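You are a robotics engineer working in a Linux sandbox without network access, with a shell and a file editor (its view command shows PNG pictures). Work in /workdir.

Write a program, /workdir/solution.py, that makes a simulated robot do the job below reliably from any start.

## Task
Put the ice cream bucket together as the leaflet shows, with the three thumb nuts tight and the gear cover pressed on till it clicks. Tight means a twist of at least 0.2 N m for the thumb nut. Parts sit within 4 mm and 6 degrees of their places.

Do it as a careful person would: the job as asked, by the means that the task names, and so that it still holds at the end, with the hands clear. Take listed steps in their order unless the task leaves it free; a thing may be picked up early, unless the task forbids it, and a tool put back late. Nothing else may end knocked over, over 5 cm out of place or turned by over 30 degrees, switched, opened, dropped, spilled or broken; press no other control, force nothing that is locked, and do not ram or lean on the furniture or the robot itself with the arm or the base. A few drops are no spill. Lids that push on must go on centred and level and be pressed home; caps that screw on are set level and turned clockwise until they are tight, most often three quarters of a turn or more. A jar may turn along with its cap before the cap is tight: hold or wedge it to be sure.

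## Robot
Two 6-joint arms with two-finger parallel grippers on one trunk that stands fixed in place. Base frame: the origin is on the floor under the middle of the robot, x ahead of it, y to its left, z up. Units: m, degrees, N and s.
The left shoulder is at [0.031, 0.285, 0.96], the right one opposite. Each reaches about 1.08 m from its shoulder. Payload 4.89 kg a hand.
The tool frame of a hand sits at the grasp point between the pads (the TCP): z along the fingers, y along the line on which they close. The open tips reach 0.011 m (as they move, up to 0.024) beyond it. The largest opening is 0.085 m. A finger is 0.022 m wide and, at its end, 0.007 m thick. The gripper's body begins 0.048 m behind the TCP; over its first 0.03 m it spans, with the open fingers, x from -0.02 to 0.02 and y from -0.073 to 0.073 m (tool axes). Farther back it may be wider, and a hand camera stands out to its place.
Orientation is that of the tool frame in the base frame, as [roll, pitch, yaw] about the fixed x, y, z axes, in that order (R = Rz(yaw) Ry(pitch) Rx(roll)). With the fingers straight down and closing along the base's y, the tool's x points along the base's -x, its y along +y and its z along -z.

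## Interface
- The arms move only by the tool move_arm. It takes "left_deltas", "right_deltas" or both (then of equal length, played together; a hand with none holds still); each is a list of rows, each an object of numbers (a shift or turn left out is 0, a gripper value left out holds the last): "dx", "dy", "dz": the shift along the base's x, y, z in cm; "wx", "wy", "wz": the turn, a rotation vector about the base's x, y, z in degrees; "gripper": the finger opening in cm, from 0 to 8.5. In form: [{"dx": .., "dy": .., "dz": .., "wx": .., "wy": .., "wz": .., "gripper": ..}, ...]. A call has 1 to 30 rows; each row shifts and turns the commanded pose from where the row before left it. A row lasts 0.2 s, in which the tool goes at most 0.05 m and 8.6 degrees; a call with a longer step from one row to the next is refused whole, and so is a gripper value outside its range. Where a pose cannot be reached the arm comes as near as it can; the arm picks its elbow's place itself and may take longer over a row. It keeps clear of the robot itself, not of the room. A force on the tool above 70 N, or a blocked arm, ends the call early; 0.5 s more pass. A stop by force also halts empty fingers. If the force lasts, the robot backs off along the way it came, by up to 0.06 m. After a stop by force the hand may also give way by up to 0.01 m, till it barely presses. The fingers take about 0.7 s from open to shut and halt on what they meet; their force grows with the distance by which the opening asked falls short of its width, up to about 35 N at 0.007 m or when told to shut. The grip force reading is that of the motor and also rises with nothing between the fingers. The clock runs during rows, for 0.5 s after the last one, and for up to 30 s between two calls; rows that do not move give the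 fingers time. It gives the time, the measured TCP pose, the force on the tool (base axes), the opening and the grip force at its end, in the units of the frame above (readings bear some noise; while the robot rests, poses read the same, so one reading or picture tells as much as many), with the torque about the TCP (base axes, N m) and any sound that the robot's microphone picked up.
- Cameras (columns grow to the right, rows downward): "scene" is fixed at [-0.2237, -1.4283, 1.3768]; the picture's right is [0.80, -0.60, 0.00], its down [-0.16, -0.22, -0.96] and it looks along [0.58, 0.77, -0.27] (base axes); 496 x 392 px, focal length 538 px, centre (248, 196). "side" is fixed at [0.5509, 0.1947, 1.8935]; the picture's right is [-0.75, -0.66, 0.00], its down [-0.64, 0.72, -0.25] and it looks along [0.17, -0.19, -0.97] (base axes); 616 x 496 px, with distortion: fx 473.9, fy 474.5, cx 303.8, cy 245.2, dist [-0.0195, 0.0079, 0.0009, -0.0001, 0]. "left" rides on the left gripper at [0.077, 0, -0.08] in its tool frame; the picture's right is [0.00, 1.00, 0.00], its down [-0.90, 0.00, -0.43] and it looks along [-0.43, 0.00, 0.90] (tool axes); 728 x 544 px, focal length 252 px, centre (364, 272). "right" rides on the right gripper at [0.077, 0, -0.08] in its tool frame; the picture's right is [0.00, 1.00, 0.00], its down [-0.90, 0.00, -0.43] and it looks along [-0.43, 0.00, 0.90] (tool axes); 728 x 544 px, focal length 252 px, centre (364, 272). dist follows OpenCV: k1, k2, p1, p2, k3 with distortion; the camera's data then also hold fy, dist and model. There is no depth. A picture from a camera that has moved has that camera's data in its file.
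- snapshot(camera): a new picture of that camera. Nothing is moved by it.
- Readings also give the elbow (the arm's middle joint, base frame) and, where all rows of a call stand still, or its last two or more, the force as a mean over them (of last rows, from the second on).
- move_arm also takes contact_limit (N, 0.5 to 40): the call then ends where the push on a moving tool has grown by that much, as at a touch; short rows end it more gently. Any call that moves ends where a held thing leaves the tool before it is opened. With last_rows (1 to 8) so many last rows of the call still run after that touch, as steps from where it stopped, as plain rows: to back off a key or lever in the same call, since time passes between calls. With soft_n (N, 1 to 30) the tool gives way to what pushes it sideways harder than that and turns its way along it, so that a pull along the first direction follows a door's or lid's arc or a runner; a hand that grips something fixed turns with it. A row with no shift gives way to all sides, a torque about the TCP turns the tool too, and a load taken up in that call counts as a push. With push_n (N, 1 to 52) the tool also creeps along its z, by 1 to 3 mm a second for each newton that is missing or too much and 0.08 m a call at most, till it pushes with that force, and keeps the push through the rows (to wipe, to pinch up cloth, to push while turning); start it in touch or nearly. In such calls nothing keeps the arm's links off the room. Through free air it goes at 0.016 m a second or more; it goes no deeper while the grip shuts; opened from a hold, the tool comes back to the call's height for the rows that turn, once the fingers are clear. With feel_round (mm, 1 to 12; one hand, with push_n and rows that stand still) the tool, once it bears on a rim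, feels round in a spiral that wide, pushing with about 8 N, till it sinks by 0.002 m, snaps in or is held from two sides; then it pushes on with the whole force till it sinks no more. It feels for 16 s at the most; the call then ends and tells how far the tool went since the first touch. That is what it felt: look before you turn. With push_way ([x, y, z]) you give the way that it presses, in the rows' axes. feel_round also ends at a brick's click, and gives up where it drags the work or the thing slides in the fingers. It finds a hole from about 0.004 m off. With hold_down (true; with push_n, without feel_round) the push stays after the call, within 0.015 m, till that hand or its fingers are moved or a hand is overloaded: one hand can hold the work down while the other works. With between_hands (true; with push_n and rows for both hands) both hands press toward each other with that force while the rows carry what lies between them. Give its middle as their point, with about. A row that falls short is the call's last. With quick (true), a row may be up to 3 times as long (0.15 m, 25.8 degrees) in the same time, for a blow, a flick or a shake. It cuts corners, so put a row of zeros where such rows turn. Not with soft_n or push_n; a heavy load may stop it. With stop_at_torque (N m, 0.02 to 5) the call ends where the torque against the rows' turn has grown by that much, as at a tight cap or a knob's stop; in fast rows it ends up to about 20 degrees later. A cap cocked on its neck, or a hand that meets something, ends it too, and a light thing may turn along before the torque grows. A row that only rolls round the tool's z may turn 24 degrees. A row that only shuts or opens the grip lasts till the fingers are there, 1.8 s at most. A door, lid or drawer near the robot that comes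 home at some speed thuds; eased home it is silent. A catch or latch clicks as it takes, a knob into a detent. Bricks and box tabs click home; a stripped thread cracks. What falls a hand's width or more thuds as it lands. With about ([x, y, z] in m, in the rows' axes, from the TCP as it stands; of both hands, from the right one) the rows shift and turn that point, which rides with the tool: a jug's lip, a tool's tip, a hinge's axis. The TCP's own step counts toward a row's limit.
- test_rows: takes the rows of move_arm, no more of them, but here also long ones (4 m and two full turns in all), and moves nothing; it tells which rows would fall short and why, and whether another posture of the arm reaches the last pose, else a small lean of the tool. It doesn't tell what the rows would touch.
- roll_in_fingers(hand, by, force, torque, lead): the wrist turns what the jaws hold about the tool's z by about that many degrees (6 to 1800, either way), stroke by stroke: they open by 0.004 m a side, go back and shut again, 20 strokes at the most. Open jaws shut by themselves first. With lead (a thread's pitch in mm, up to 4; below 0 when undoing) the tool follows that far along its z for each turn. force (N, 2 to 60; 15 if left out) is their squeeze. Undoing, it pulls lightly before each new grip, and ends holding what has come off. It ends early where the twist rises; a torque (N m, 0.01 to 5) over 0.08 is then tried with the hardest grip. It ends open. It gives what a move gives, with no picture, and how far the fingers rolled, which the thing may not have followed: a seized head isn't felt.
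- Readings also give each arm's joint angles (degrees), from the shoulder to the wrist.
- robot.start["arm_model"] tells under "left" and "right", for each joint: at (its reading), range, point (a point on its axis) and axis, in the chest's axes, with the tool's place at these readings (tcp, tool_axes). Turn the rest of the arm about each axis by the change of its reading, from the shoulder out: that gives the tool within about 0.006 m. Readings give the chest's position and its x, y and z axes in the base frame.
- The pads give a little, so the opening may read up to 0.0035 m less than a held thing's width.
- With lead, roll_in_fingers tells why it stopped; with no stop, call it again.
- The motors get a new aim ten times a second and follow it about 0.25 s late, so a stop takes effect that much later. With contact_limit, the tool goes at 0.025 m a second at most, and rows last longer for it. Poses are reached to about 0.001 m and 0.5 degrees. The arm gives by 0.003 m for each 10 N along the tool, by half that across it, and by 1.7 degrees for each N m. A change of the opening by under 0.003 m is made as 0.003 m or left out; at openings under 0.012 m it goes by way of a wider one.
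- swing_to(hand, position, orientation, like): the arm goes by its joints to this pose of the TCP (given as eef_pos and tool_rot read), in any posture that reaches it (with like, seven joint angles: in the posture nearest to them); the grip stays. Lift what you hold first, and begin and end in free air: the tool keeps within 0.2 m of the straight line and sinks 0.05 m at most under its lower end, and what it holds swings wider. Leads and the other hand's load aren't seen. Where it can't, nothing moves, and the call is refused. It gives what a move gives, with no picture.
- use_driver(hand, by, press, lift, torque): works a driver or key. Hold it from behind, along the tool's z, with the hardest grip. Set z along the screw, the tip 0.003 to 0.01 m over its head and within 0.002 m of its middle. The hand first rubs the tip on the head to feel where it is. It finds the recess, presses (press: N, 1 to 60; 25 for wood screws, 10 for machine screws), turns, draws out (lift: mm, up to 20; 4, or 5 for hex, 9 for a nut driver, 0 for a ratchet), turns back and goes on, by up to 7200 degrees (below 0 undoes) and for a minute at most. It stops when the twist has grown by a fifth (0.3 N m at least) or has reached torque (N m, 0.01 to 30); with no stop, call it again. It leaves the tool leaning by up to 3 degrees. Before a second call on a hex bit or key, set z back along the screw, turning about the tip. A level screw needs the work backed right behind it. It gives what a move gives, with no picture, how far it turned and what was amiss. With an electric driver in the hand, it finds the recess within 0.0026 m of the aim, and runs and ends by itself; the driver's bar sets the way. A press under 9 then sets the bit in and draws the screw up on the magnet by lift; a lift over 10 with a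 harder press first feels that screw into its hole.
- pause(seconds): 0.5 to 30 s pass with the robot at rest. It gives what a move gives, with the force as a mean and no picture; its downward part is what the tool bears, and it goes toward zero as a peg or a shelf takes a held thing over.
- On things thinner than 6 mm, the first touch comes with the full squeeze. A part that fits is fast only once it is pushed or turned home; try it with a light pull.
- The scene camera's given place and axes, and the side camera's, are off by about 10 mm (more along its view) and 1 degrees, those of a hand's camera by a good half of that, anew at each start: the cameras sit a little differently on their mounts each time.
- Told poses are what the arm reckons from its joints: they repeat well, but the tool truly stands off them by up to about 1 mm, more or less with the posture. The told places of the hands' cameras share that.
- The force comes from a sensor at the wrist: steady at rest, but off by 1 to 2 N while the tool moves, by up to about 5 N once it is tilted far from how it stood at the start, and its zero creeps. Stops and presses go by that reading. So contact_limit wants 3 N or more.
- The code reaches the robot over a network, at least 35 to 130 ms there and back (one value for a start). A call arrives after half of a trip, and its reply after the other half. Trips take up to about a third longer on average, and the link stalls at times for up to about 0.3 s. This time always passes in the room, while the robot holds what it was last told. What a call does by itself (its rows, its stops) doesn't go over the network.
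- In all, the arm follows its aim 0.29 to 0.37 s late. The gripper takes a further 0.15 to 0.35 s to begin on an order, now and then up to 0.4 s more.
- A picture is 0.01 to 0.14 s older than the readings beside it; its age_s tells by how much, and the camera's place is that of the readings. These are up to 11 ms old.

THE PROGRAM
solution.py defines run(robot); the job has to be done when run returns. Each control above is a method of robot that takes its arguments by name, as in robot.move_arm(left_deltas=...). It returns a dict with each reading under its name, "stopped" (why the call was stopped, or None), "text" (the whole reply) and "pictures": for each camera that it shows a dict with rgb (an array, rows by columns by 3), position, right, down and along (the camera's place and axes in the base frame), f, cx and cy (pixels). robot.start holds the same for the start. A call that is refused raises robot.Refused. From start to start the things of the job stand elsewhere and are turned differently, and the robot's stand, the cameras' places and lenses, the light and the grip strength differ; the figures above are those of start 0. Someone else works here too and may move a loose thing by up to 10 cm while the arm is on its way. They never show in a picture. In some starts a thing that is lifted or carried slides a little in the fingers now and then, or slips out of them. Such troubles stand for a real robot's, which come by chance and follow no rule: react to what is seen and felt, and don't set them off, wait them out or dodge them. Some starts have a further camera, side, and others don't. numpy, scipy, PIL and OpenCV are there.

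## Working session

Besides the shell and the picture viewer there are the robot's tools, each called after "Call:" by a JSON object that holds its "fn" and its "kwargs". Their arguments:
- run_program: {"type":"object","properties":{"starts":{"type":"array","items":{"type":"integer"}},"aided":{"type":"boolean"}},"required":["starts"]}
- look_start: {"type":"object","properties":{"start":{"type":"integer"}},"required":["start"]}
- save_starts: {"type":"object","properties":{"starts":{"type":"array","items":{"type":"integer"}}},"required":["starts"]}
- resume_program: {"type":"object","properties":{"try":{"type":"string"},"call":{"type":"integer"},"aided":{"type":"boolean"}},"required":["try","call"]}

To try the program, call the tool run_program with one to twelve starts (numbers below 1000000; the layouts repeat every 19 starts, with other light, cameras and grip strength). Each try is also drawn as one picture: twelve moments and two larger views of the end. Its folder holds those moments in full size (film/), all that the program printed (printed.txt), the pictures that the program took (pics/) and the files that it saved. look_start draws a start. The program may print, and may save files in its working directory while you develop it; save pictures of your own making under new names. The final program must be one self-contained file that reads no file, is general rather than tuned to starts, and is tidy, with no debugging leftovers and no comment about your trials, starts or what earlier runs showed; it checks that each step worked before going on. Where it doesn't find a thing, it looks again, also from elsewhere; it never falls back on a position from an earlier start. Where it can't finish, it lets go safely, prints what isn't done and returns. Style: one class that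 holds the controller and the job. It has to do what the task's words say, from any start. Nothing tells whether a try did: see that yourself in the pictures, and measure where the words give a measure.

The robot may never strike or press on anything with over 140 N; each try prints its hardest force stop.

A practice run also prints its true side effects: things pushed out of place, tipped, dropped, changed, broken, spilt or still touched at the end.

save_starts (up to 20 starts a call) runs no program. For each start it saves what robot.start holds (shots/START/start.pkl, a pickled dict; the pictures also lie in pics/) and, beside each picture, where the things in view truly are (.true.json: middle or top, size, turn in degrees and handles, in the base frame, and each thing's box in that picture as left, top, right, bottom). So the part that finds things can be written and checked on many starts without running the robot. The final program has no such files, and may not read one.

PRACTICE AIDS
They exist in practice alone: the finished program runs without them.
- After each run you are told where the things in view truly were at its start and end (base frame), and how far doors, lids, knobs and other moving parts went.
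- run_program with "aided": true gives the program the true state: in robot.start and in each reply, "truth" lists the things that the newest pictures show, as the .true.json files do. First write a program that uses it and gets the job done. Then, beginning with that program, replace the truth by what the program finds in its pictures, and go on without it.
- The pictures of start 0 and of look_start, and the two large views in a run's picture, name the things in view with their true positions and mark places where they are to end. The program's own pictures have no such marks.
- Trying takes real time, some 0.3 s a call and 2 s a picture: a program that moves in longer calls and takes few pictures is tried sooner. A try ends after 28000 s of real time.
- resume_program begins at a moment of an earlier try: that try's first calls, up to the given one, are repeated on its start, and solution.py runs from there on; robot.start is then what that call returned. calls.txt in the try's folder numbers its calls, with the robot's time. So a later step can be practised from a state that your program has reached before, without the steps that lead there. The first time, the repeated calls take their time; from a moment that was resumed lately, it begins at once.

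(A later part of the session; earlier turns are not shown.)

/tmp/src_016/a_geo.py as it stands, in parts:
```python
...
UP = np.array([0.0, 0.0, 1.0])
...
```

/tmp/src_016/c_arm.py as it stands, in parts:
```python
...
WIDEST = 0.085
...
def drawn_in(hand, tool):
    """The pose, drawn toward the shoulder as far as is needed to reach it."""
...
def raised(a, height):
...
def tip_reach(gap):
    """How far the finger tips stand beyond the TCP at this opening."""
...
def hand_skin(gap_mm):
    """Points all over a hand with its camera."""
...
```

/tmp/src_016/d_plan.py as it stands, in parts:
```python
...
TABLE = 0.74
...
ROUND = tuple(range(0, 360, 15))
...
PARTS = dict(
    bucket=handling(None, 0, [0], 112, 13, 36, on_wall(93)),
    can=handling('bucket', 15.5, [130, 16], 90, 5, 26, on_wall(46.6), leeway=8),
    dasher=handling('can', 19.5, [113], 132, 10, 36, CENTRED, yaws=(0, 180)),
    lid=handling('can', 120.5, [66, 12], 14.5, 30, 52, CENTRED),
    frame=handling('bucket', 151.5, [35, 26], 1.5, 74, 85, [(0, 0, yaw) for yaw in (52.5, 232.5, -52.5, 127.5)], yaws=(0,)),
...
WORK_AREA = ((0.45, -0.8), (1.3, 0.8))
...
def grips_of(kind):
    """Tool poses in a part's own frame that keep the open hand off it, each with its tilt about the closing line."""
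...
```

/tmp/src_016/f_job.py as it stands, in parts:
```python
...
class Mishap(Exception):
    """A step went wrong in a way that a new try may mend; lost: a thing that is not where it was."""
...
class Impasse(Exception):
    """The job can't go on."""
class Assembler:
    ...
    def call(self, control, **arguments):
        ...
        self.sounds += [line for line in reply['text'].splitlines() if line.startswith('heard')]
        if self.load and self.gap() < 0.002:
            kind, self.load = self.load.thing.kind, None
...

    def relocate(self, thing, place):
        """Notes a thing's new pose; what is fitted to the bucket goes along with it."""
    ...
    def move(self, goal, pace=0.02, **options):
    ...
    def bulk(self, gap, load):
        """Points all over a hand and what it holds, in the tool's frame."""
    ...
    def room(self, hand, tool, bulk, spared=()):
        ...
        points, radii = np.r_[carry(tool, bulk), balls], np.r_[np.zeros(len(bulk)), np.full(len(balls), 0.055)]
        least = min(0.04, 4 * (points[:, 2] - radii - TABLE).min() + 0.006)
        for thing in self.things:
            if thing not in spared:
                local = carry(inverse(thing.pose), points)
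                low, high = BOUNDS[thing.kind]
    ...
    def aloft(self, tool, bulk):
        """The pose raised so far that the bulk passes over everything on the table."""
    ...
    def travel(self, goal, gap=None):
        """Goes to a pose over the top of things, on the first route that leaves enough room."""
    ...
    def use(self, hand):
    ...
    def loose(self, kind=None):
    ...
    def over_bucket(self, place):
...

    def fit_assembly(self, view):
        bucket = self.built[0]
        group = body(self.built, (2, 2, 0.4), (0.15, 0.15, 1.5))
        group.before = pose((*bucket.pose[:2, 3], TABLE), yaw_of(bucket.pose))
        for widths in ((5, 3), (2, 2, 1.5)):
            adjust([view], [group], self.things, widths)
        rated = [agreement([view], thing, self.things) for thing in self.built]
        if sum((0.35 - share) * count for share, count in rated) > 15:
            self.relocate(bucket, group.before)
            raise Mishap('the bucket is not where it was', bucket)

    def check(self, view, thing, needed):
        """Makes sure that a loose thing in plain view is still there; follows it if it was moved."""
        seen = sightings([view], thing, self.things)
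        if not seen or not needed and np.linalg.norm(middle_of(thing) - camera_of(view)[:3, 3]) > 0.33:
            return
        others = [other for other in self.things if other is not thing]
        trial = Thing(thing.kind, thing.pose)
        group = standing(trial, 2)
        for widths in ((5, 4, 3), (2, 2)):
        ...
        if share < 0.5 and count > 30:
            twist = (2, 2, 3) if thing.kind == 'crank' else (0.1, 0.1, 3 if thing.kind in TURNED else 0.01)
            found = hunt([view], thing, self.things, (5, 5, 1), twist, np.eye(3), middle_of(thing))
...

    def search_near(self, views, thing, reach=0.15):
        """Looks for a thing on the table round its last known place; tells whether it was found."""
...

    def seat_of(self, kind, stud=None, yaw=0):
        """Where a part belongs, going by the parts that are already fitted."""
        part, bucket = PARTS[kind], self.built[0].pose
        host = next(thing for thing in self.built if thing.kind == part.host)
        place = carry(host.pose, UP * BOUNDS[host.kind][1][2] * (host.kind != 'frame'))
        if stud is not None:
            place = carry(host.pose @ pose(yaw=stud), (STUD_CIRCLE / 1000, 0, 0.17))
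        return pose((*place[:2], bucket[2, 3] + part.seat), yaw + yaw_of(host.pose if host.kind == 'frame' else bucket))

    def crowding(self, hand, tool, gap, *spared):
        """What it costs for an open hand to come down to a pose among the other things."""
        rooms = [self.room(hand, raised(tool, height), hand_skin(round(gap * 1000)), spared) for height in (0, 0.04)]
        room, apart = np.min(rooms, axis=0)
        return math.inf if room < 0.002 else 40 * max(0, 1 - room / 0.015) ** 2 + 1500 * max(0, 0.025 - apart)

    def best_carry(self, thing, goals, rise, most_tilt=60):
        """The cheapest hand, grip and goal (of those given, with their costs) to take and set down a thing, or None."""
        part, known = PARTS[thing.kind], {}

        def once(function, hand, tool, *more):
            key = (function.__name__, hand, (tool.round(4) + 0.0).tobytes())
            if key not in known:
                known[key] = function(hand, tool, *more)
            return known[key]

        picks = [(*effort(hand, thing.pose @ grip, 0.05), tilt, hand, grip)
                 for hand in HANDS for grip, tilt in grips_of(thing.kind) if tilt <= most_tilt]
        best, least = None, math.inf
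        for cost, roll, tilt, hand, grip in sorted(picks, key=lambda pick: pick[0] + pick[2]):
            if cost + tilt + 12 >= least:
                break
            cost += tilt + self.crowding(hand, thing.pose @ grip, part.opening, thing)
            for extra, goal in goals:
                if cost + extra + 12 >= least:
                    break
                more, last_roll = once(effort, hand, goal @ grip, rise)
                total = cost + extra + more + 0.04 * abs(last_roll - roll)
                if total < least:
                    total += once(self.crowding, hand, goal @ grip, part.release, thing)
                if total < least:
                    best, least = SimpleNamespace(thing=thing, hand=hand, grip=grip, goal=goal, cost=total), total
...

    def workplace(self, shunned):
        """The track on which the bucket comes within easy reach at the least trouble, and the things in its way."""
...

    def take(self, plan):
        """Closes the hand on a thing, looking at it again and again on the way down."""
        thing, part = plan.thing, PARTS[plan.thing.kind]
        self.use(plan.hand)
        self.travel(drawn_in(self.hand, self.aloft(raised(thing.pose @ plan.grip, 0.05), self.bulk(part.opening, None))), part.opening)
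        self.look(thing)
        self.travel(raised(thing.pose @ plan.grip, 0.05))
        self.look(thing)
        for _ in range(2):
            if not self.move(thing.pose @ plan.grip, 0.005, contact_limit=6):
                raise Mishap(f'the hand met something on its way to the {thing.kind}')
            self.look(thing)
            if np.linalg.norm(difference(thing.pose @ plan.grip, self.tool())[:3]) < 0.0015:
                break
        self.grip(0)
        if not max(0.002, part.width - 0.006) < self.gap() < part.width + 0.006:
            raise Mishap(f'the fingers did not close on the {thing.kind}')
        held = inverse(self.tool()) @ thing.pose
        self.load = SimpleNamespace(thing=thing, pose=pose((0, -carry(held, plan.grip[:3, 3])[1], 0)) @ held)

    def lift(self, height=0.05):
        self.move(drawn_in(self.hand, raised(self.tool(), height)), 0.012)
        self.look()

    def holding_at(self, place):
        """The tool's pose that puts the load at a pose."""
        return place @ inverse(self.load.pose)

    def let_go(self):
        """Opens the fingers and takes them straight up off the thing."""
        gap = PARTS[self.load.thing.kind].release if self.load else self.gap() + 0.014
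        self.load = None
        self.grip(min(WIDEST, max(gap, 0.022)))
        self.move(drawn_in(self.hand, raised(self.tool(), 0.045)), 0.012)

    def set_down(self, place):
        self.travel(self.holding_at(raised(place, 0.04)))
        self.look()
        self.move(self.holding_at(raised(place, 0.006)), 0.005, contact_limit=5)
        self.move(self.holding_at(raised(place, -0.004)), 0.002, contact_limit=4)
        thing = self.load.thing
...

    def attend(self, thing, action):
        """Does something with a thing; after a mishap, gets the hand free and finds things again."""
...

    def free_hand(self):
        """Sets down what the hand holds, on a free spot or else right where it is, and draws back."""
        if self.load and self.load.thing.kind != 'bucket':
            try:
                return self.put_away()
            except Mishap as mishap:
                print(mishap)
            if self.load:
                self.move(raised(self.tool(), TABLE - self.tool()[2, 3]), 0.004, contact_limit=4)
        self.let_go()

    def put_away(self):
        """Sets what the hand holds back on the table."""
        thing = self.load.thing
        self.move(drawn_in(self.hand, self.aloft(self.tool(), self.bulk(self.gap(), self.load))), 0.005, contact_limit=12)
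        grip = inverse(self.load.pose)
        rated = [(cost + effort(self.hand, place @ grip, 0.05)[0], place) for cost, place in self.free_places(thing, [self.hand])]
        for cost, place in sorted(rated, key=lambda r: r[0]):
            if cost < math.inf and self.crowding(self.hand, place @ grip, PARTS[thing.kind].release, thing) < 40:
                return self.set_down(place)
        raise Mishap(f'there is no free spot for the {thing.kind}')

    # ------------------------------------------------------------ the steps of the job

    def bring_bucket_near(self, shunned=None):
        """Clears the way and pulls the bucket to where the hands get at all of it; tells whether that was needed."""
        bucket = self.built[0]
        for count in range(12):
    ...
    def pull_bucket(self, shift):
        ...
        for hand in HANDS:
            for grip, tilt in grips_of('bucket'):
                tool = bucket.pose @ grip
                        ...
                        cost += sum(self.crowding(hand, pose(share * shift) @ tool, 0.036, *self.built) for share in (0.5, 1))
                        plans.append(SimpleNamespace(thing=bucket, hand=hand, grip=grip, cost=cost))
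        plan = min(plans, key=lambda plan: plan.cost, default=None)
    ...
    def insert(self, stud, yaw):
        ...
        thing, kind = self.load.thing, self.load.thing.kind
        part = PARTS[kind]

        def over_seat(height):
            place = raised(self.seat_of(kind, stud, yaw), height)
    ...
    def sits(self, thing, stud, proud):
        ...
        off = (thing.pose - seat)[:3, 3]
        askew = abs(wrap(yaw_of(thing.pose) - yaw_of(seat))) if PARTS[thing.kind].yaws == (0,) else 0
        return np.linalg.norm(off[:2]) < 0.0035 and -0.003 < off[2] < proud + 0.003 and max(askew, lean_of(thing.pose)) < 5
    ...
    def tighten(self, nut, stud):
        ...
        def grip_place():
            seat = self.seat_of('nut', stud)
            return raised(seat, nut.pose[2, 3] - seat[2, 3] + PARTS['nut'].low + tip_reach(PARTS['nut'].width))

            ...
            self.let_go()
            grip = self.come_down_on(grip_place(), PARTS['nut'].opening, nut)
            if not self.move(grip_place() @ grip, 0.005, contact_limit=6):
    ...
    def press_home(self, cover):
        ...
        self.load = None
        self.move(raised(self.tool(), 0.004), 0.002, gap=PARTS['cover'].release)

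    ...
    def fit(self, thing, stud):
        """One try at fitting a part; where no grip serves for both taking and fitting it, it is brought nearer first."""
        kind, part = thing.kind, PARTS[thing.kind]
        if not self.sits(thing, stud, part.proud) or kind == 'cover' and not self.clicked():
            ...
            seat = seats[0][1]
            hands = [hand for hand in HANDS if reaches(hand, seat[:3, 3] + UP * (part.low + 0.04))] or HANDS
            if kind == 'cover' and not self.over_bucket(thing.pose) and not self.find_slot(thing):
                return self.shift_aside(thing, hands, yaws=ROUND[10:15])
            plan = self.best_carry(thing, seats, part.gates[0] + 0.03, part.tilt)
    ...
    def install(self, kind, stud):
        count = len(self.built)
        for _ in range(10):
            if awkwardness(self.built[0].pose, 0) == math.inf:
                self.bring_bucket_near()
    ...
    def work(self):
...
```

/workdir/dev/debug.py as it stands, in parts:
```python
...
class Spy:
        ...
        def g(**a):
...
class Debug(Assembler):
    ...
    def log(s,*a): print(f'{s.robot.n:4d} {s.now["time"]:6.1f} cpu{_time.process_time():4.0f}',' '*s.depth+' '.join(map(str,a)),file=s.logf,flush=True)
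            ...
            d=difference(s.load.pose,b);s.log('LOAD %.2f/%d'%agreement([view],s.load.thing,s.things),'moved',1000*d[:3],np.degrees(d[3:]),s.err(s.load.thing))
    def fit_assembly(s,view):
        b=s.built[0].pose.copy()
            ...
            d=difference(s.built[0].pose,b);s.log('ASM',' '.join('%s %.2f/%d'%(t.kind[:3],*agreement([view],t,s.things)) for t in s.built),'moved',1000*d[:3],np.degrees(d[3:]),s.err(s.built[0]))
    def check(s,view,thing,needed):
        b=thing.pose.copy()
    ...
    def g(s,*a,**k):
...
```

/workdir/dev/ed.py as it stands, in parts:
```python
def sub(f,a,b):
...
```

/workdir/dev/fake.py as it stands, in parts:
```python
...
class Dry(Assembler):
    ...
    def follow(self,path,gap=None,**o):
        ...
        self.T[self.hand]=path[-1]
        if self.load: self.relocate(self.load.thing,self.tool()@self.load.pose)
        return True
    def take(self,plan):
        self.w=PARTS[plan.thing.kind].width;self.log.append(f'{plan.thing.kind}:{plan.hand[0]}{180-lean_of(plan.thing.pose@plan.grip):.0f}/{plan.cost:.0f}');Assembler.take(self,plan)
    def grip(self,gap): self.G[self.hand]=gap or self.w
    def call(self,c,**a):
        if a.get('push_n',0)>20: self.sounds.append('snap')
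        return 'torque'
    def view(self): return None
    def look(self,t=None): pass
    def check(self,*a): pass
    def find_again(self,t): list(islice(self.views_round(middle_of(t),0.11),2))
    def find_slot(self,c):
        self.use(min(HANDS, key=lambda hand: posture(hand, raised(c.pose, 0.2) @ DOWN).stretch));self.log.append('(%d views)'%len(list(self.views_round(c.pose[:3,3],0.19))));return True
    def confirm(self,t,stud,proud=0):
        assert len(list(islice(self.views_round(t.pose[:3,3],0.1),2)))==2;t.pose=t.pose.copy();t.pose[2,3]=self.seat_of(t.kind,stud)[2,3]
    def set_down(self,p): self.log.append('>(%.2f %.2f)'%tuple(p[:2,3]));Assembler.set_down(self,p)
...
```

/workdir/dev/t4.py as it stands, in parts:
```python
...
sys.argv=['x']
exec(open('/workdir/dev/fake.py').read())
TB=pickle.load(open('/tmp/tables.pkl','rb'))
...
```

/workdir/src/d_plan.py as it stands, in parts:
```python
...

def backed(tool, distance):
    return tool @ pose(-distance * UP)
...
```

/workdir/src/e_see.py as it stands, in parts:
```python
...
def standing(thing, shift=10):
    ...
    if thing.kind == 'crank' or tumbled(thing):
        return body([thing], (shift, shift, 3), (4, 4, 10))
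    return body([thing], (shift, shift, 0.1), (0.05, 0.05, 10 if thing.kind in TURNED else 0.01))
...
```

```bash
cd /workdir && python - <<'E'
exec(open('dev/ed.py').read())
sub(E_,"return body([thing], (shift, shift, 3), (4, 4, 10))","return body([thing], (shift, shift, 1.5), (3, 3, 10))")
between(F,"        if self.load and self.gap() < 0.002:","    def relocate",'''        if self.load:
            thing = self.load.thing
            self.relocate(thing, self.tool() @ self.load.pose)
            if self.gap() < 0.002 or 'left the tool' in (reply['stopped'] or ''):
                self.load = None
                self.relocate(thing, self.fallen(thing))
                raise Mishap(f'the {thing.kind} slipped out of the fingers')
        return reply['stopped']

    def fallen(self, thing):
        """The pose that a thing would have after sinking straight down, onto its seat or the table."""
        if thing.kind in SEATS and self.over_bucket(thing.pose) and thing.pose[2, 3] > TABLE + SEATS[thing.kind].height - 0.005:
            return raised(thing.pose, TABLE + SEATS[thing.kind].height - thing.pose[2, 3])
        return raised(thing.pose, TABLE - skin_now(thing)[:, 2].min())

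''')
sub(F,'''        least = min(0.04, 4 * (points[:, 2] - radii - TABLE).min() + 0.006)
''','''        least = min(0.04, 4 * (points[:, 2] - radii - TABLE).min() + 0.006)
''')
sub(F,'''            if thing not in spared:
                local =''','''            if least > -0.02 and thing not in spared:
                local =''')
between(F,"    def fit_assembly","    def check(",'''    def fit_assembly(self, view):
        bucket = self.built[0]
        before = pose((*bucket.pose[:2, 3], TABLE), yaw_of(bucket.pose))
        for widely in (False, True):
            if widely:
                lead = max(self.built, key=lambda thing: agreement([view], thing, self.things)[1])
                place = hunt([view], lead, self.things, (10, 10, 0.5), (0.1, 0.1, 4), np.eye(3), before[:3, 3])[0]
                self.relocate(bucket, place @ inverse(lead.pose) @ bucket.pose)
            group = body(self.built, (2, 2, 0.4), (0.15, 0.15, 1.5))
            group.before = pose((*bucket.pose[:2, 3], TABLE), yaw_of(bucket.pose))
            for widths in ((5, 3), (2, 2, 1.5)):
                adjust([view], [group], self.things, widths)
            rated = [agreement([view], thing, self.things) for thing in self.built]
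            if sum(((0.35 if widely else 0.45) - share) * count for share, count in rated) < 15:
                return
            self.relocate(bucket, before)
        raise Mishap('the bucket is not where it was', bucket)

''')
sub(F,"twist = (2, 2, 3) if thing.kind == 'crank' else","twist = (2, 2, 4) if thing.kind == 'crank' or tumbled(thing) else")
between(F,"    def search_near","    def find_again",'''    def search_near(self, views, thing, reach=0.17):
        """Looks for a thing on the table round its last known place, any way up; tells whether it was found."""
        middle = middle_of(thing)[:2]
        spread = reach + np.ptp(SKINS[thing.kind][:, :2]) / 2
        others = self.loose() if thing.kind == 'bucket' else [other for other in self.things if other is not thing]
        about_yaw = yaw_of(thing.pose) if thing.kind == 'bucket' else None
        sweep = new_sweep(views, middle - spread, middle + spread)
        for found in search(sweep, thing.kind, others, 2, about_yaw=about_yaw, any_way_up=True):
            if on_map(self.table, self.table.inside, middle_of(found)) > 0.004 and agreement(views, found, others)[1] > 25:
                self.relocate(thing, found.pose)
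                return True
        return False

    def search_on_seat(self, views, thing):
        """Looks for a part that was let go over the bucket on or near its seat; tells whether it was found."""
        if thing.kind not in SEATS or not self.over_bucket(thing.pose) or skin_now(thing)[:, 2].min() < TABLE + 0.008:
            return False
        seat, rated = SEATS[thing.kind], []
        others = [other for other in self.things if other is not thing]
        for height in np.arange(0.003, min(seat.gates[0], 0.066), 0.012):
            place = pose((*thing.pose[:2, 3], TABLE + seat.height + height), yaw_of(thing.pose))
            twist = (10, 10, 8 if thing.kind in TURNED else 0.01)
            rated.append(hunt(views, Thing(thing.kind, place), others, (10, 10, 7), twist, np.eye(3), place[:3, 3]))
        place, share = max(rated, key=lambda r: r[1])
        if share > 0.45:
            thing.pose = place
        return share > 0.45

''')
between(F,"    def seat_of","    def workplace",'''    def seat_of(self, kind, stud=None, yaw=0):
        """Where a part belongs, going by the parts that are already fitted."""
        seat, bucket = SEATS[kind], self.built[0].pose
        host = next(thing for thing in self.built if thing.kind == seat.host)
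        place = carry(host.pose, UP * BOUNDS[host.kind][1][2] * (host.kind != 'frame'))
        if stud is not None:
            place = carry(host.pose @ pose(yaw=stud), (STUD_CIRCLE / 1000, 0, 0.17))
        return pose((*place[:2], bucket[2, 3] + seat.height), yaw + yaw_of(host.pose if host.kind == 'frame' else bucket))

    def crowding(self, hand, tool, gap, *spared):
        """What it costs for an open hand to come to a pose among the other things, and to rise from it."""
        rooms = []
        for near in (tool, raised(tool, 0.04), backed(tool, 0.04)):
            rooms.append(self.room(hand, near, hand_skin(round(gap * 1000)), spared))
            if rooms[-1][0] < 0.002:
                return math.inf
        room, apart = np.min(rooms, axis=0)
        return 40 * max(0, 1 - room / 0.015) ** 2 + 1500 * max(0, 0.025 - apart)

    def best_carry(self, thing, goals, rise, most_tilt=180, spared=()):
        """The cheapest hand, grip and goal (of those given, with their costs) to take and set down a thing, or None."""
        (how, grips), known = ways_to_hold(thing), {}

        def once(function, hand, tool, *more):
            key = (function.__name__, hand, (tool.round(4) + 0.0).tobytes())
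            if key not in known:
                known[key] = function(hand, tool, *more)
            return known[key]

        picks = [(*effort(hand, thing.pose @ grip, 0.05), 0 if tumbled(thing) else tilt, hand, grip)
                 for hand in HANDS for grip, tilt in grips if tilt <= most_tilt]
        best, least = None, math.inf
        for cost, roll, tilt, hand, grip in sorted(picks, key=lambda pick: pick[0] + pick[2]):
            if cost + tilt + 12 >= least:
                break
            cost += tilt + self.crowding(hand, thing.pose @ grip, how.opening, thing, *spared)
            skin = carry(grip, hand_skin(round(how.release * 1000)))
            for extra, goal in goals:
                if cost + extra + 12 >= least:
                    break
                if (skin @ goal[2, :3]).min() + goal[2, 3] < TABLE:
                    continue
                more, last_roll = once(effort, hand, goal @ grip, rise)
                total = cost + extra + more + 0.04 * abs(last_roll - roll)
                if total < least:
                    total += once(self.crowding, hand, goal @ grip, how.release, thing)
                if total < least:
                    best, least = SimpleNamespace(thing=thing, hand=hand, how=how, grip=grip, goal=goal, cost=total), total
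        return best

    def free_places(self, thing, ways, hands, keep_off=()):
        """Poses of a thing that lies in one of the ways on free spots within the hands' reach, with their costs."""
        taken = [skin_now(other) for other in self.things if other is not thing] + list(keep_off)
        from_any, from_tall = (distances_from(footprints(self.table, [points[points[:, 2] > height] for points in taken]))
                               for height in (0, TABLE + 0.07))
        spots = grid_of(*[np.arange(low, high, 0.025) for low, high in zip(*WORK_AREA)], [TABLE])
        able = np.array([sum(reaches(hand, spot + UP * (HOLDS[thing.kind].height + 0.1)) for hand in hands) for spot in spots])
        spots, able, costs = spots[able > 0], able[able > 0], []
        for way in ways:
            feet = spots[:, None] + carry(way, SKINS[thing.kind][::1 + len(SKINS[thing.kind]) // 100])
            near, tall, edge, clutter = (on_map(self.table, values, feet).min(1)
                                         for values in (from_any, from_tall, self.table.inside, self.table.apart))
            cost = 500 * np.max([0.045 - near, 0.075 - tall, 0.085 - edge, 0 * near], axis=0) - 5 * able
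            cost += 40 * np.linalg.norm((spots - middle_of(thing))[:, :2], axis=1) + 10
            costs.append(np.where((near > 0.015) & (edge > 0.025) & (clutter > 0.09), cost, math.inf))
        order = np.argsort(np.min(costs, axis=0))
        places = [(cost[index], pose(spots[index]) @ way)
                  for index in np.r_[order[:8], order[8:60:4]] for way, cost in zip(ways, costs) if cost[index] < math.inf]
        if tumbled(thing):
            places = [(cost + 1500 * drop, raised(place, drop)) for cost, place in places for drop in (0.004, 0.012)]
        return sorted(places, key=lambda place: place[0])

    def plan_shift(self, thing, hands=HANDS, keep_off=(), turns=ROUND, spared=()):
        """The best carry of a loose thing to a free spot, where it is to lie as near to upright as it can; or None."""
        plans = (self.best_carry(thing, self.free_places(thing, ways, hands, keep_off), 0.05, spared=spared)
                 for ways in ways_to_set_down(thing, turns))
        return next(filter(None, plans), None)

''')
between(F,"    def take(self","    def attend",'''    def take(self, plan):
        """Closes the hand on a thing, looking at it again and again on the way down."""
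        thing, how = plan.thing, plan.how
        self.use(plan.hand)
        over = self.aloft(backed(thing.pose @ plan.grip, 0.05), self.bulk(how.opening, None))
        self.travel(drawn_in(self.hand, over), how.opening)
        self.look(thing)
        self.travel(backed(thing.pose @ plan.grip, 0.05))
        self.look(thing)
        for _ in range(2):
            if not self.move(thing.pose @ plan.grip, 0.005, contact_limit=6):
                raise Mishap(f'the hand met something on its way to the {thing.kind}')
            self.look(thing)
            if np.linalg.norm(difference(thing.pose @ plan.grip, self.tool())[:3]) < 0.0015:
                break
        self.grip(0)
        if not max(0.002, how.width - 0.006) < self.gap() < how.width + 0.006:
            raise Mishap(f'the fingers did not close on the {thing.kind}')
        held = inverse(self.tool()) @ thing.pose
        self.load = SimpleNamespace(thing=thing, how=how, pose=pose((0, -carry(held, plan.grip[:3, 3])[1], 0)) @ held)

    def lift(self, height=0.05):
        self.move(drawn_in(self.hand, raised(self.tool(), height)), 0.012)
        self.look()

    def holding_at(self, place):
        """The tool's pose that puts the load at a pose."""
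        return place @ inverse(self.load.pose)

    def let_go(self):
        """Opens the fingers and draws them straight back off the thing."""
        gap = self.load.how.release if self.load else self.gap() + 0.014
        self.load = None
        self.grip(min(WIDEST, max(gap, 0.022)))
        self.move(drawn_in(self.hand, backed(self.tool(), 0.045)), 0.012)

    def set_down(self, place):
        self.travel(self.holding_at(raised(place, 0.04)))
        self.look()
        self.move(self.holding_at(raised(place, 0.008)), 0.005, contact_limit=5)
        self.move(self.holding_at(raised(place, -0.008)), 0.002, contact_limit=4)
        thing = self.load.thing
        if thing.pose[2, 3] > place[2, 3] + 0.009:
            raise Mishap(f'the {thing.kind} met something on its way down')
        self.let_go()
        thing.pose = place
        thing.pose = self.fallen(thing)
        self.look(thing)

    def shift(self, plan):
        self.attend(plan.thing, lambda: (self.take(plan), self.lift(), self.set_down(plan.goal)))

    def shift_aside(self, thing, hands=HANDS, keep_off=(), turns=ROUND):
        """Carries a loose thing to a free spot; if it can't be taken, moves a neighbour that hinders the hand."""
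        plan = self.plan_shift(thing, hands, keep_off, turns)
        if plan:
            return self.shift(plan)
        near = [other for other in self.loose() + self.built[:1] if other is not thing and other.kind != 'rest']
        near.sort(key=lambda other: distance_to(SOLIDS[other.kind], carry(inverse(other.pose), [middle_of(thing)]))[0])
        around = middle_of(thing) + [turn(UP, yaw) @ (0.08, 0, 0.1) for yaw in ROUND]
        for group in [[other] for other in near[:3]] + [near[:2], near[:3], near]:
            spared = group + self.built * (self.built[0] in group)
            for other in group if self.plan_shift(thing, hands, keep_off, turns, spared) else ():
                if other.kind == 'bucket' and self.bring_bucket_near(thing):
                    return
                plan = other.kind != 'bucket' and self.plan_shift(other, HANDS, [*keep_off, around])
                if plan:
                    return self.shift(plan)
        raise Impasse(f'the {thing.kind} is out of reach')

''')
between(F,"    def free_hand","    # ------------------------------------------------------------ the steps",'''    def free_hand(self):
        """Sets down what the hand holds, right where it is or else on a free spot, and draws back."""
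        if self.load and self.load.thing.kind != 'bucket':
            thing = self.load.thing
            below = Thing(thing.kind, self.fallen(thing))
            try:
                if self.over_bucket(thing.pose) or any(overlap(below, other) for other in self.loose() if other is not thing):
                    return self.put_away()
            except Mishap as mishap:
                print(mishap)
            if self.load:
                self.move(raised(self.tool(), TABLE - self.tool()[2, 3]), 0.004, contact_limit=4)
        self.let_go()

    def put_away(self):
        """Sets what the hand holds back on the table."""
        thing, grip = self.load.thing, inverse(self.load.pose)
        self.move(drawn_in(self.hand, self.aloft(self.tool(), self.bulk(self.gap(), self.load))), 0.005, contact_limit=12)
        for ways in ways_to_set_down(thing, ROUND):
            places = self.free_places(thing, ways, [self.hand])
            for cost, place in sorted(((cost + effort(self.hand, place @ grip, 0.05)[0], place) for cost, place in places),
                                      key=lambda r: r[0]):
                if cost < math.inf and self.crowding(self.hand, place @ grip, self.load.how.release, thing) < 40:
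                    return self.set_down(place)
        raise Mishap(f'there is no free spot for the {thing.kind}')

''')
sub(F,"for grip, tilt in grips_of('bucket'):","for grip, tilt in upright_grips('bucket'):")
sub(F,"SimpleNamespace(thing=bucket, hand=hand, grip=grip, cost=cost)","SimpleNamespace(thing=bucket, hand=hand, how=HOLDS['bucket'], grip=grip, cost=cost)")
sub(F,"        part = PARTS[kind]\n\n        def over_seat","        part = SEATS[kind]\n\n        def over_seat")
sub(F,"if PARTS[thing.kind].yaws == (0,)","if SEATS[thing.kind].yaws == (0,)")
sub(F,"PARTS['nut'].low + tip_reach(PARTS['nut'].width)","HOLDS['nut'].height + tip_reach(HOLDS['nut'].width)")
sub(F,"PARTS['nut'].opening","HOLDS['nut'].opening")
sub(F,"PARTS['cover'].release","HOLDS['cover'].release")
sub(F,"kind, part = thing.kind, PARTS[thing.kind]","kind, part = thing.kind, SEATS[thing.kind]")
sub(F,"UP * (part.low + 0.04))","UP * (HOLDS[kind].height + 0.04))")
sub(F,'''            if kind == 'cover' and not self.over_bucket(thing.pose) and not self.find_slot(thing):
                return self.shift_aside(thing, hands, yaws=ROUND[10:15])''','''            if kind == 'cover' and (tumbled(thing) or not (self.over_bucket(thing.pose) or self.find_slot(thing))):
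                return self.shift_aside(thing, hands, turns=ROUND if tumbled(thing) else ROUND[10:15])''')
sub(F,"        for _ in range(10):\n            if awkward","        for _ in range(16):\n            if awkward")
sub(D,"def backed(",'''def ways_to_set_down(thing, turns):
    """Lists of the poses, about the origin, in which a thing may be set down: first upright, then less and less so."""
    kind = thing.kind
    yield [pose(yaw=yaw_of(thing.pose) + yaw) @ UPRIGHT[kind] for yaw in turns]
    for lean in (40, 90) if lean_of(thing.pose) > 120 else ():
        yield [resting(kind, pose(yaw=yaw, pitch=lean) @ pose(yaw=spin)) for yaw in ROUND[::2] for spin in (0, 180)]
    if tumbled(thing):
        top_ahead = pose(yaw=-math.degrees(math.atan2(thing.pose[1, 2], thing.pose[0, 2]))) @ thing.pose
        yield [resting(kind, pose(yaw=yaw) @ top_ahead) for yaw in (150, 180, 210)]


def backed(''')
sub('dev/fake.py',"self.w=PARTS[plan.thing.kind].width","self.w=plan.how.width")
sub('dev/fake.py',"return 'torque'","return 'torque'")
E
grep -n "PARTS\|grips_of\|CRANK_POSES" src/*.py dev/debug.py dev/fake.py; ls /tmp/tables.pkl; time python dev/fake.py 20 22 23 24 25 26 27 28 29 33
```

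```text
/tmp/tables.pkl
20 13s rows 1719 nut:l0/38 >(0.68 0.25) bucket:r0/30 pull(-0.10 0.04)->(0.69 -0.02) can:r30/80 >(0.87 -0.15) can:r0/36 dasher:r0/33 lid:r0/29 frame:l0/33 nut:l0/33 nut:l0/31 nut:l0/32 gear:l0/36 crank:r0/31 (5 views) cover:r0/38
22 10s rows 1679 bucket:r0/38 pull(-0.06 0.02)->(0.72 -0.08) can:r30/73 >(0.92 -0.25) can:r0/36 dasher:r30/81 >(0.90 -0.20) dasher:r0/34 lid:r0/30 frame:l0/37 nut:l0/35 nut:l0/27 nut:r0/35 gear:l0/39 crank:r29/38 (4 views) cover:r0/28
23 14s rows 1982 nut:l0/39 >(0.73 0.18) nut:l0/42 >(0.73 0.43) nut:r10/58 >(0.80 -0.35) bucket:r0/32 pull(-0.12 -0.08)->(0.73 -0.05) can:r50/115 >(0.80 -0.35) can:r0/34 dasher:r0/38 lid:r0/29 frame:l0/33 nut:r0/31 nut:r0/37 nut:l0/31 gear:l0/38 crank:r0/31 (5 views) cover:r0/33
24 8s rows 1633 bucket:r0/34 pull(-0.04 0.06)->(0.74 -0.04) can:r40/93 >(0.90 -0.20) can:r0/37 dasher:r0/35 lid:r0/31 frame:l0/33 nut:r0/45 nut:l0/38 nut:l0/27 gear:l0/39 crank:r0/31 (5 views) cover:r0/28
25 10s rows 1812 nut:l0/43 >(0.73 0.25) nut:l0/39 >(0.75 0.13) bucket:r0/30 pull(-0.10 0.08)->(0.75 -0.06) can:r0/38 dasher:r0/33 lid:r10/41 frame:l0/35 nut:r0/51 nut:l0/33 nut:l0/31 gear:l0/40 crank:r0/31 (5 views) cover:r0/36
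26 10s rows 1721 nut:l0/34 >(0.73 0.15) bucket:r0/40 pull(-0.14 0.02)->(0.69 -0.03) can:r0/36 dasher:r0/30 lid:r40/92 >(0.95 -0.35) lid:r0/31 frame:l0/32 nut:l0/34 nut:l0/30 nut:l0/35 gear:l0/36 crank:r29/32 (5 views) cover:r0/32
27 11s rows 1902 crank:r29/56 >(0.92 -0.60) nut:l0/34 >(0.73 0.13) bucket:r0/45 pull(-0.12 0.00)->(0.74 -0.06) can:r40/109 >(0.80 -0.25) can:r0/34 dasher:r0/40 lid:r0/29 frame:l0/31 nut:r0/37 nut:l0/33 nut:l0/29 gear:l0/38 crank:r29/41 (5 views) cover:r0/31
28 10s rows 1783 crank:r29/54 >(0.64 -0.55) nut:l0/31 >(0.73 0.15) bucket:r0/33 pull(-0.12 -0.04)->(0.73 -0.07) can:r20/66 dasher:r0/30 lid:r10/40 frame:l0/33 nut:l0/35 nut:l0/34 nut:r0/35 gear:l0/38 crank:r29/29 (5 views) cover:r0/32
29 10s rows 1745 crank:r19/59 >(0.68 -0.52) nut:l0/43 >(0.70 0.35) bucket:r10/48 pull(-0.14 0.00)->(0.70 -0.01) can:r0/38 dasher:r0/31 lid:r0/28 frame:l0/36 nut:l0/33 nut:l0/28 nut:l0/35 gear:l0/36 crank:r29/33 (5 views) cover:r0/35
33 8s rows 1539 can:r10/54 dasher:r0/30 lid:r0/40 frame:l0/38 nut:l20/79 >(0.90 0.10) nut:l0/41 nut:l0/28 nut:r0/38 gear:l0/37 crank:r0/41 (5 views) cover:r0/30
real	1m44.568s
user	1m43.354s
sys	0m0.755s
```

```bash
cd /workdir && cat > dev/fake2.py <<'E'
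import sys;ARGS=sys.argv[1:];sys.argv=['x'];exec(open('/workdir/dev/fake.py').read())
from multiprocessing import Pool
TB=pickle.load(open('/tmp/tables.pkl','rb'));_p=print
class Dry2(Dry):
    def set_down(self,p):
        t=self.load.thing;Dry.set_down(self,p);l=lean_of(t.pose);self.log.append('L%.0f'%l);m=middle_of(t)
        if 35<l<50: t.pose=pose((*m[:2],TABLE))@UPRIGHT[t.kind]
        elif t.kind=='gear' and 80<l<100: t.pose=pose((*m[:2],TABLE),np.degrees(np.arctan2(t.pose[1,2],t.pose[0,2])))@LYING['gear'][1]
    def install(self,kind,stud):
        if kind!=self.kind:
            t=self.loose(kind)[0];t.pose=self.seat_of(kind,stud);self.built.append(t);return
        t=min(self.loose(kind), key=lambda thing: np.linalg.norm((thing.pose - self.seat_of(kind,stud))[:3, 3]));m=middle_of(t);g=np.random.default_rng(self.seed)
        while True:
            k=g.integers(len(LYING[kind]));t.pose=pose((*(m[:2]+g.uniform(-.09,.09,2)-(0.03,0)),TABLE),g.uniform(0,360))@LYING[kind][k]
            if on_map(self.table,self.table.inside,middle_of(t))>0.02 and on_map(self.table,self.table.apart,skin_now(t)).min()>0.01 and all(distance_to(SOLIDS[o.kind],carry(inverse(o.pose)@t.pose,SKINS[kind])).min()>0 and not overlap(t,o) for o in self.things if o is not t): break
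        self.log=['L%.0f@(%.2f %.2f) top %.0f |'%(lean_of(t.pose),*middle_of(t)[:2],np.degrees(np.arctan2(t.pose[1,2],t.pose[0,2])))];self.t0=time.time()
        Dry.install(self,kind,stud);raise StopIteration
def one(a):
    global print
    kind,seed=a;s=STARTS[seed%10];D=Dry2(s,TB[s]);D.kind=kind;D.seed=seed;print=lambda *a:D.log.append('['+' '.join(map(str,a))[:45]+']') if 'fitted'not in str(a[0])[-7:] else None
    try: D.work();ok='FAIL'
    except StopIteration: ok='ok'
    return f'{kind} {seed} {ok} {time.time()-D.t0:.0f}s '+' '.join(D.log)[:330]
if __name__=='__main__':
    lo,hi=map(int,ARGS[:2])
    with Pool(2) as p:
        for r in p.imap(one,[(k,i) for k in ARGS[2:] for i in range(lo,hi)]): _p(r,flush=True)
E
time timeout 560 python dev/fake2.py 0 10 crank nut dasher can
```

```text
crank 0 ok 3s L87@(0.65 -0.47) top -134 | crank:r47/49 >(0.75 -0.61) L29 crank:r29/31
crank 1 ok 2s L87@(0.84 -0.44) top -108 | crank:r47/52 >(0.82 -0.51) L29 crank:r29/41
crank 2 ok 3s L87@(0.74 -0.30) top -99 | crank:r47/79 >(0.78 -0.48) L29 crank:r29/32
crank 3 FAIL 8s L87@(0.72 -0.46) top -83 | [the crank is out of reach. Not done: crank, c]
crank 4 FAIL 7s L87@(0.65 -0.51) top -166 | [the crank is out of reach. Not done: crank, c]
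crank 5 ok 2s L87@(0.87 -0.24) top -123 | crank:r37/54 >(0.78 -0.30) L29 crank:r29/32
crank 6 ok 2s L87@(0.89 -0.52) top 45 | crank:r27/59 >(0.95 -0.60) L29 crank:r9/57
crank 7 ok 1s L87@(0.68 -0.48) top 92 | crank:r27/64 >(0.66 -0.50) L29 crank:r29/27
crank 8 ok 2s L87@(0.81 -0.48) top 14 | crank:r17/68 >(0.67 -0.57) L29 crank:r29/30
crank 9 ok 2s L87@(0.60 -0.32) top 170 | crank:r37/52 >(0.65 -0.56) L29 crank:r29/39
nut 0 FAIL 64s L180@(0.63 0.25) top -66 | nut:l0/40 >(0.73 0.18) L180 nut:l0/32 >(0.73 0.18) L180 nut:l0/32 >(0.73 0.18) L180 nut:l0/32 >(0.73 0.18) L180 nut:l0/32 >(0.73 0.18) L180 nut:l0/32 >(0.73 0.18) L180 nut:l0/32 >(0.73 0.18) L180 nut:l0/32 >(0.73 0.18) L180 nut:l0/32 >(0.73 0.18) L180 nut:l0/32 >(0.73 0.18) L180 nut:l0/32 >(0.73 0.18) 
nut 1 ok 4s L90@(0.80 0.07) top -18 | nut:l18/57 >(0.78 0.13) L90 nut:l20/60 >(0.78 0.13) L0 nut:l0/36
nut 2 ok 2s L90@(0.79 -0.31) top 68 | nut:r30/62 >(0.80 -0.35) L0 nut:r0/31
nut 3 FAIL 61s L180@(0.67 0.23) top 1 | nut:l0/59 >(0.75 0.15) L180 nut:l0/47 >(0.75 0.15) L180 nut:l0/47 >(0.75 0.15) L180 nut:l0/47 >(0.75 0.15) L180 nut:l0/47 >(0.75 0.15) L180 nut:l0/47 >(0.75 0.15) L180 nut:l0/47 >(0.75 0.15) L180 nut:l0/47 >(0.75 0.15) L180 nut:l0/47 >(0.75 0.15) L180 nut:l0/47 >(0.75 0.15) L180 nut:l0/47 >(0.75 0.15) L1
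nut 4 ok 0s L180@(0.72 0.21) top 29 | nut:r0/45
nut 5 FAIL 87s L180@(0.75 0.15) top 103 | nut:l0/36 >(0.73 0.18) L180 nut:l0/31 >(0.73 0.18) L180 nut:l0/31 >(0.73 0.18) L180 nut:l0/31 >(0.73 0.18) L180 nut:l0/31 >(0.73 0.18) L180 nut:l0/31 >(0.73 0.18) L180 nut:l0/31 >(0.73 0.18) L180 nut:l0/31 >(0.73 0.18) L180 nut:l0/31 >(0.73 0.18) L180 nut:l0/31 >(0.73 0.18) L180 nut:l0/31 >(0.73 0.18) 
nut 6 ok 2s L90@(0.67 0.10) top 135 | nut:l40/51 >(0.73 0.18) L0 nut:r0/36
nut 7 ok 1s L180@(0.77 0.20) top 81 | nut:l0/39
nut 8 FAIL 64s L180@(0.73 0.16) top -76 | nut:l0/43 >(0.70 0.20) L180 nut:l0/29 >(0.70 0.20) L180 nut:l0/29 >(0.70 0.20) L180 nut:l0/29 >(0.70 0.20) L180 nut:l0/29 >(0.70 0.20) L180 nut:l0/29 >(0.70 0.20) L180 nut:l0/29 >(0.70 0.20) L180 nut:l0/29 >(0.70 0.20) L180 nut:l0/29 >(0.70 0.20) L180 nut:l0/29 >(0.70 0.20) L180 nut:l0/29 >(0.70 0.20) 
nut 9 ok 3s L90@(0.89 0.05) top -80 | nut:l50/68 >(0.71 0.20) L90 nut:l40/45 >(0.70 0.20) L0 nut:l0/34
dasher 0 ok 4s L90@(0.77 -0.38) top 6 | dasher:r25/49 >(0.78 -0.35) L0 dasher:r0/29
dasher 1 FAIL 17s L90@(1.08 -0.17) top -18 | [the dasher is out of reach. Not done: dasher,]
dasher 2 FAIL 11s L90@(0.85 -0.13) top 33 | dasher:r31/98 >(0.73 -0.50) [there is no clear way for the arm; trying aga] [the dasher is out of reach. Not done: dasher,]
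dasher 3 ok 5s L90@(0.73 -0.27) top -150 | dasher:r48/49 >(0.78 -0.27) L0 dasher:r0/29
dasher 4 ok 4s L90@(0.69 -0.24) top 29 | dasher:r31/55 >(0.75 -0.27) L0 dasher:r0/31
dasher 5 ok 4s L90@(0.77 -0.34) top 103 | dasher:r41/47 >(0.75 -0.35) L0 dasher:r0/28
dasher 6 ok 4s L90@(0.87 -0.30) top 135 | dasher:r48/53 >(0.85 -0.27) L0 dasher:r0/33
dasher 7 ok 3s L90@(0.81 -0.24) top 81 | dasher:r15/94 >(0.80 -0.30) L0 dasher:r0/32
dasher 8 ok 4s L90@(0.70 -0.26) top -76 | dasher:r48/61 >(0.68 -0.22) L0 dasher:r0/29
dasher 9 ok 4s L90@(0.73 -0.22) top -80 | dasher:r10/54 >(0.80 -0.27) L0 dasher:r0/33
can 0 FAIL 16s L90@(1.06 -0.24) top 15 | [the can is out of reach. Not done: can, dashe]
can 1 FAIL 164s L90@(1.11 -0.29) top 152 | crank:r29/40 >(0.80 -0.27) L29 crank:r29/40 >(0.80 -0.27) L29 crank:r29/40 >(0.80 -0.27) L29 crank:r29/40 >(0.80 -0.27) L29 crank:r29/40 >(0.80 -0.27) L29 crank:r29/40 >(0.80 -0.27) L29 crank:r29/40 >(0.80 -0.27) L29 crank:r29/40 >(0.80 -0.27) L29 crank:r29/40 >(0.80 -0.27) L29 crank:r29/40 >(0.80 -0.2
can 2 FAIL 16s L90@(1.05 -0.35) top -67 | [the can is out of reach. Not done: can, dashe]
can 3 ok 3s L90@(0.99 -0.27) top -72 | can:r56/60 >(0.90 -0.20) L0 can:r0/37
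can 4 FAIL 16s L90@(1.01 -0.35) top -9 | [the can is out of reach. Not done: can, dashe]
can 5 ok 3s L90@(0.90 -0.29) top -174 | can:r50/56 >(0.92 -0.35) L0 can:r0/36
real	9m20.011s
user	0m0.342s
sys	0m0.072s
```

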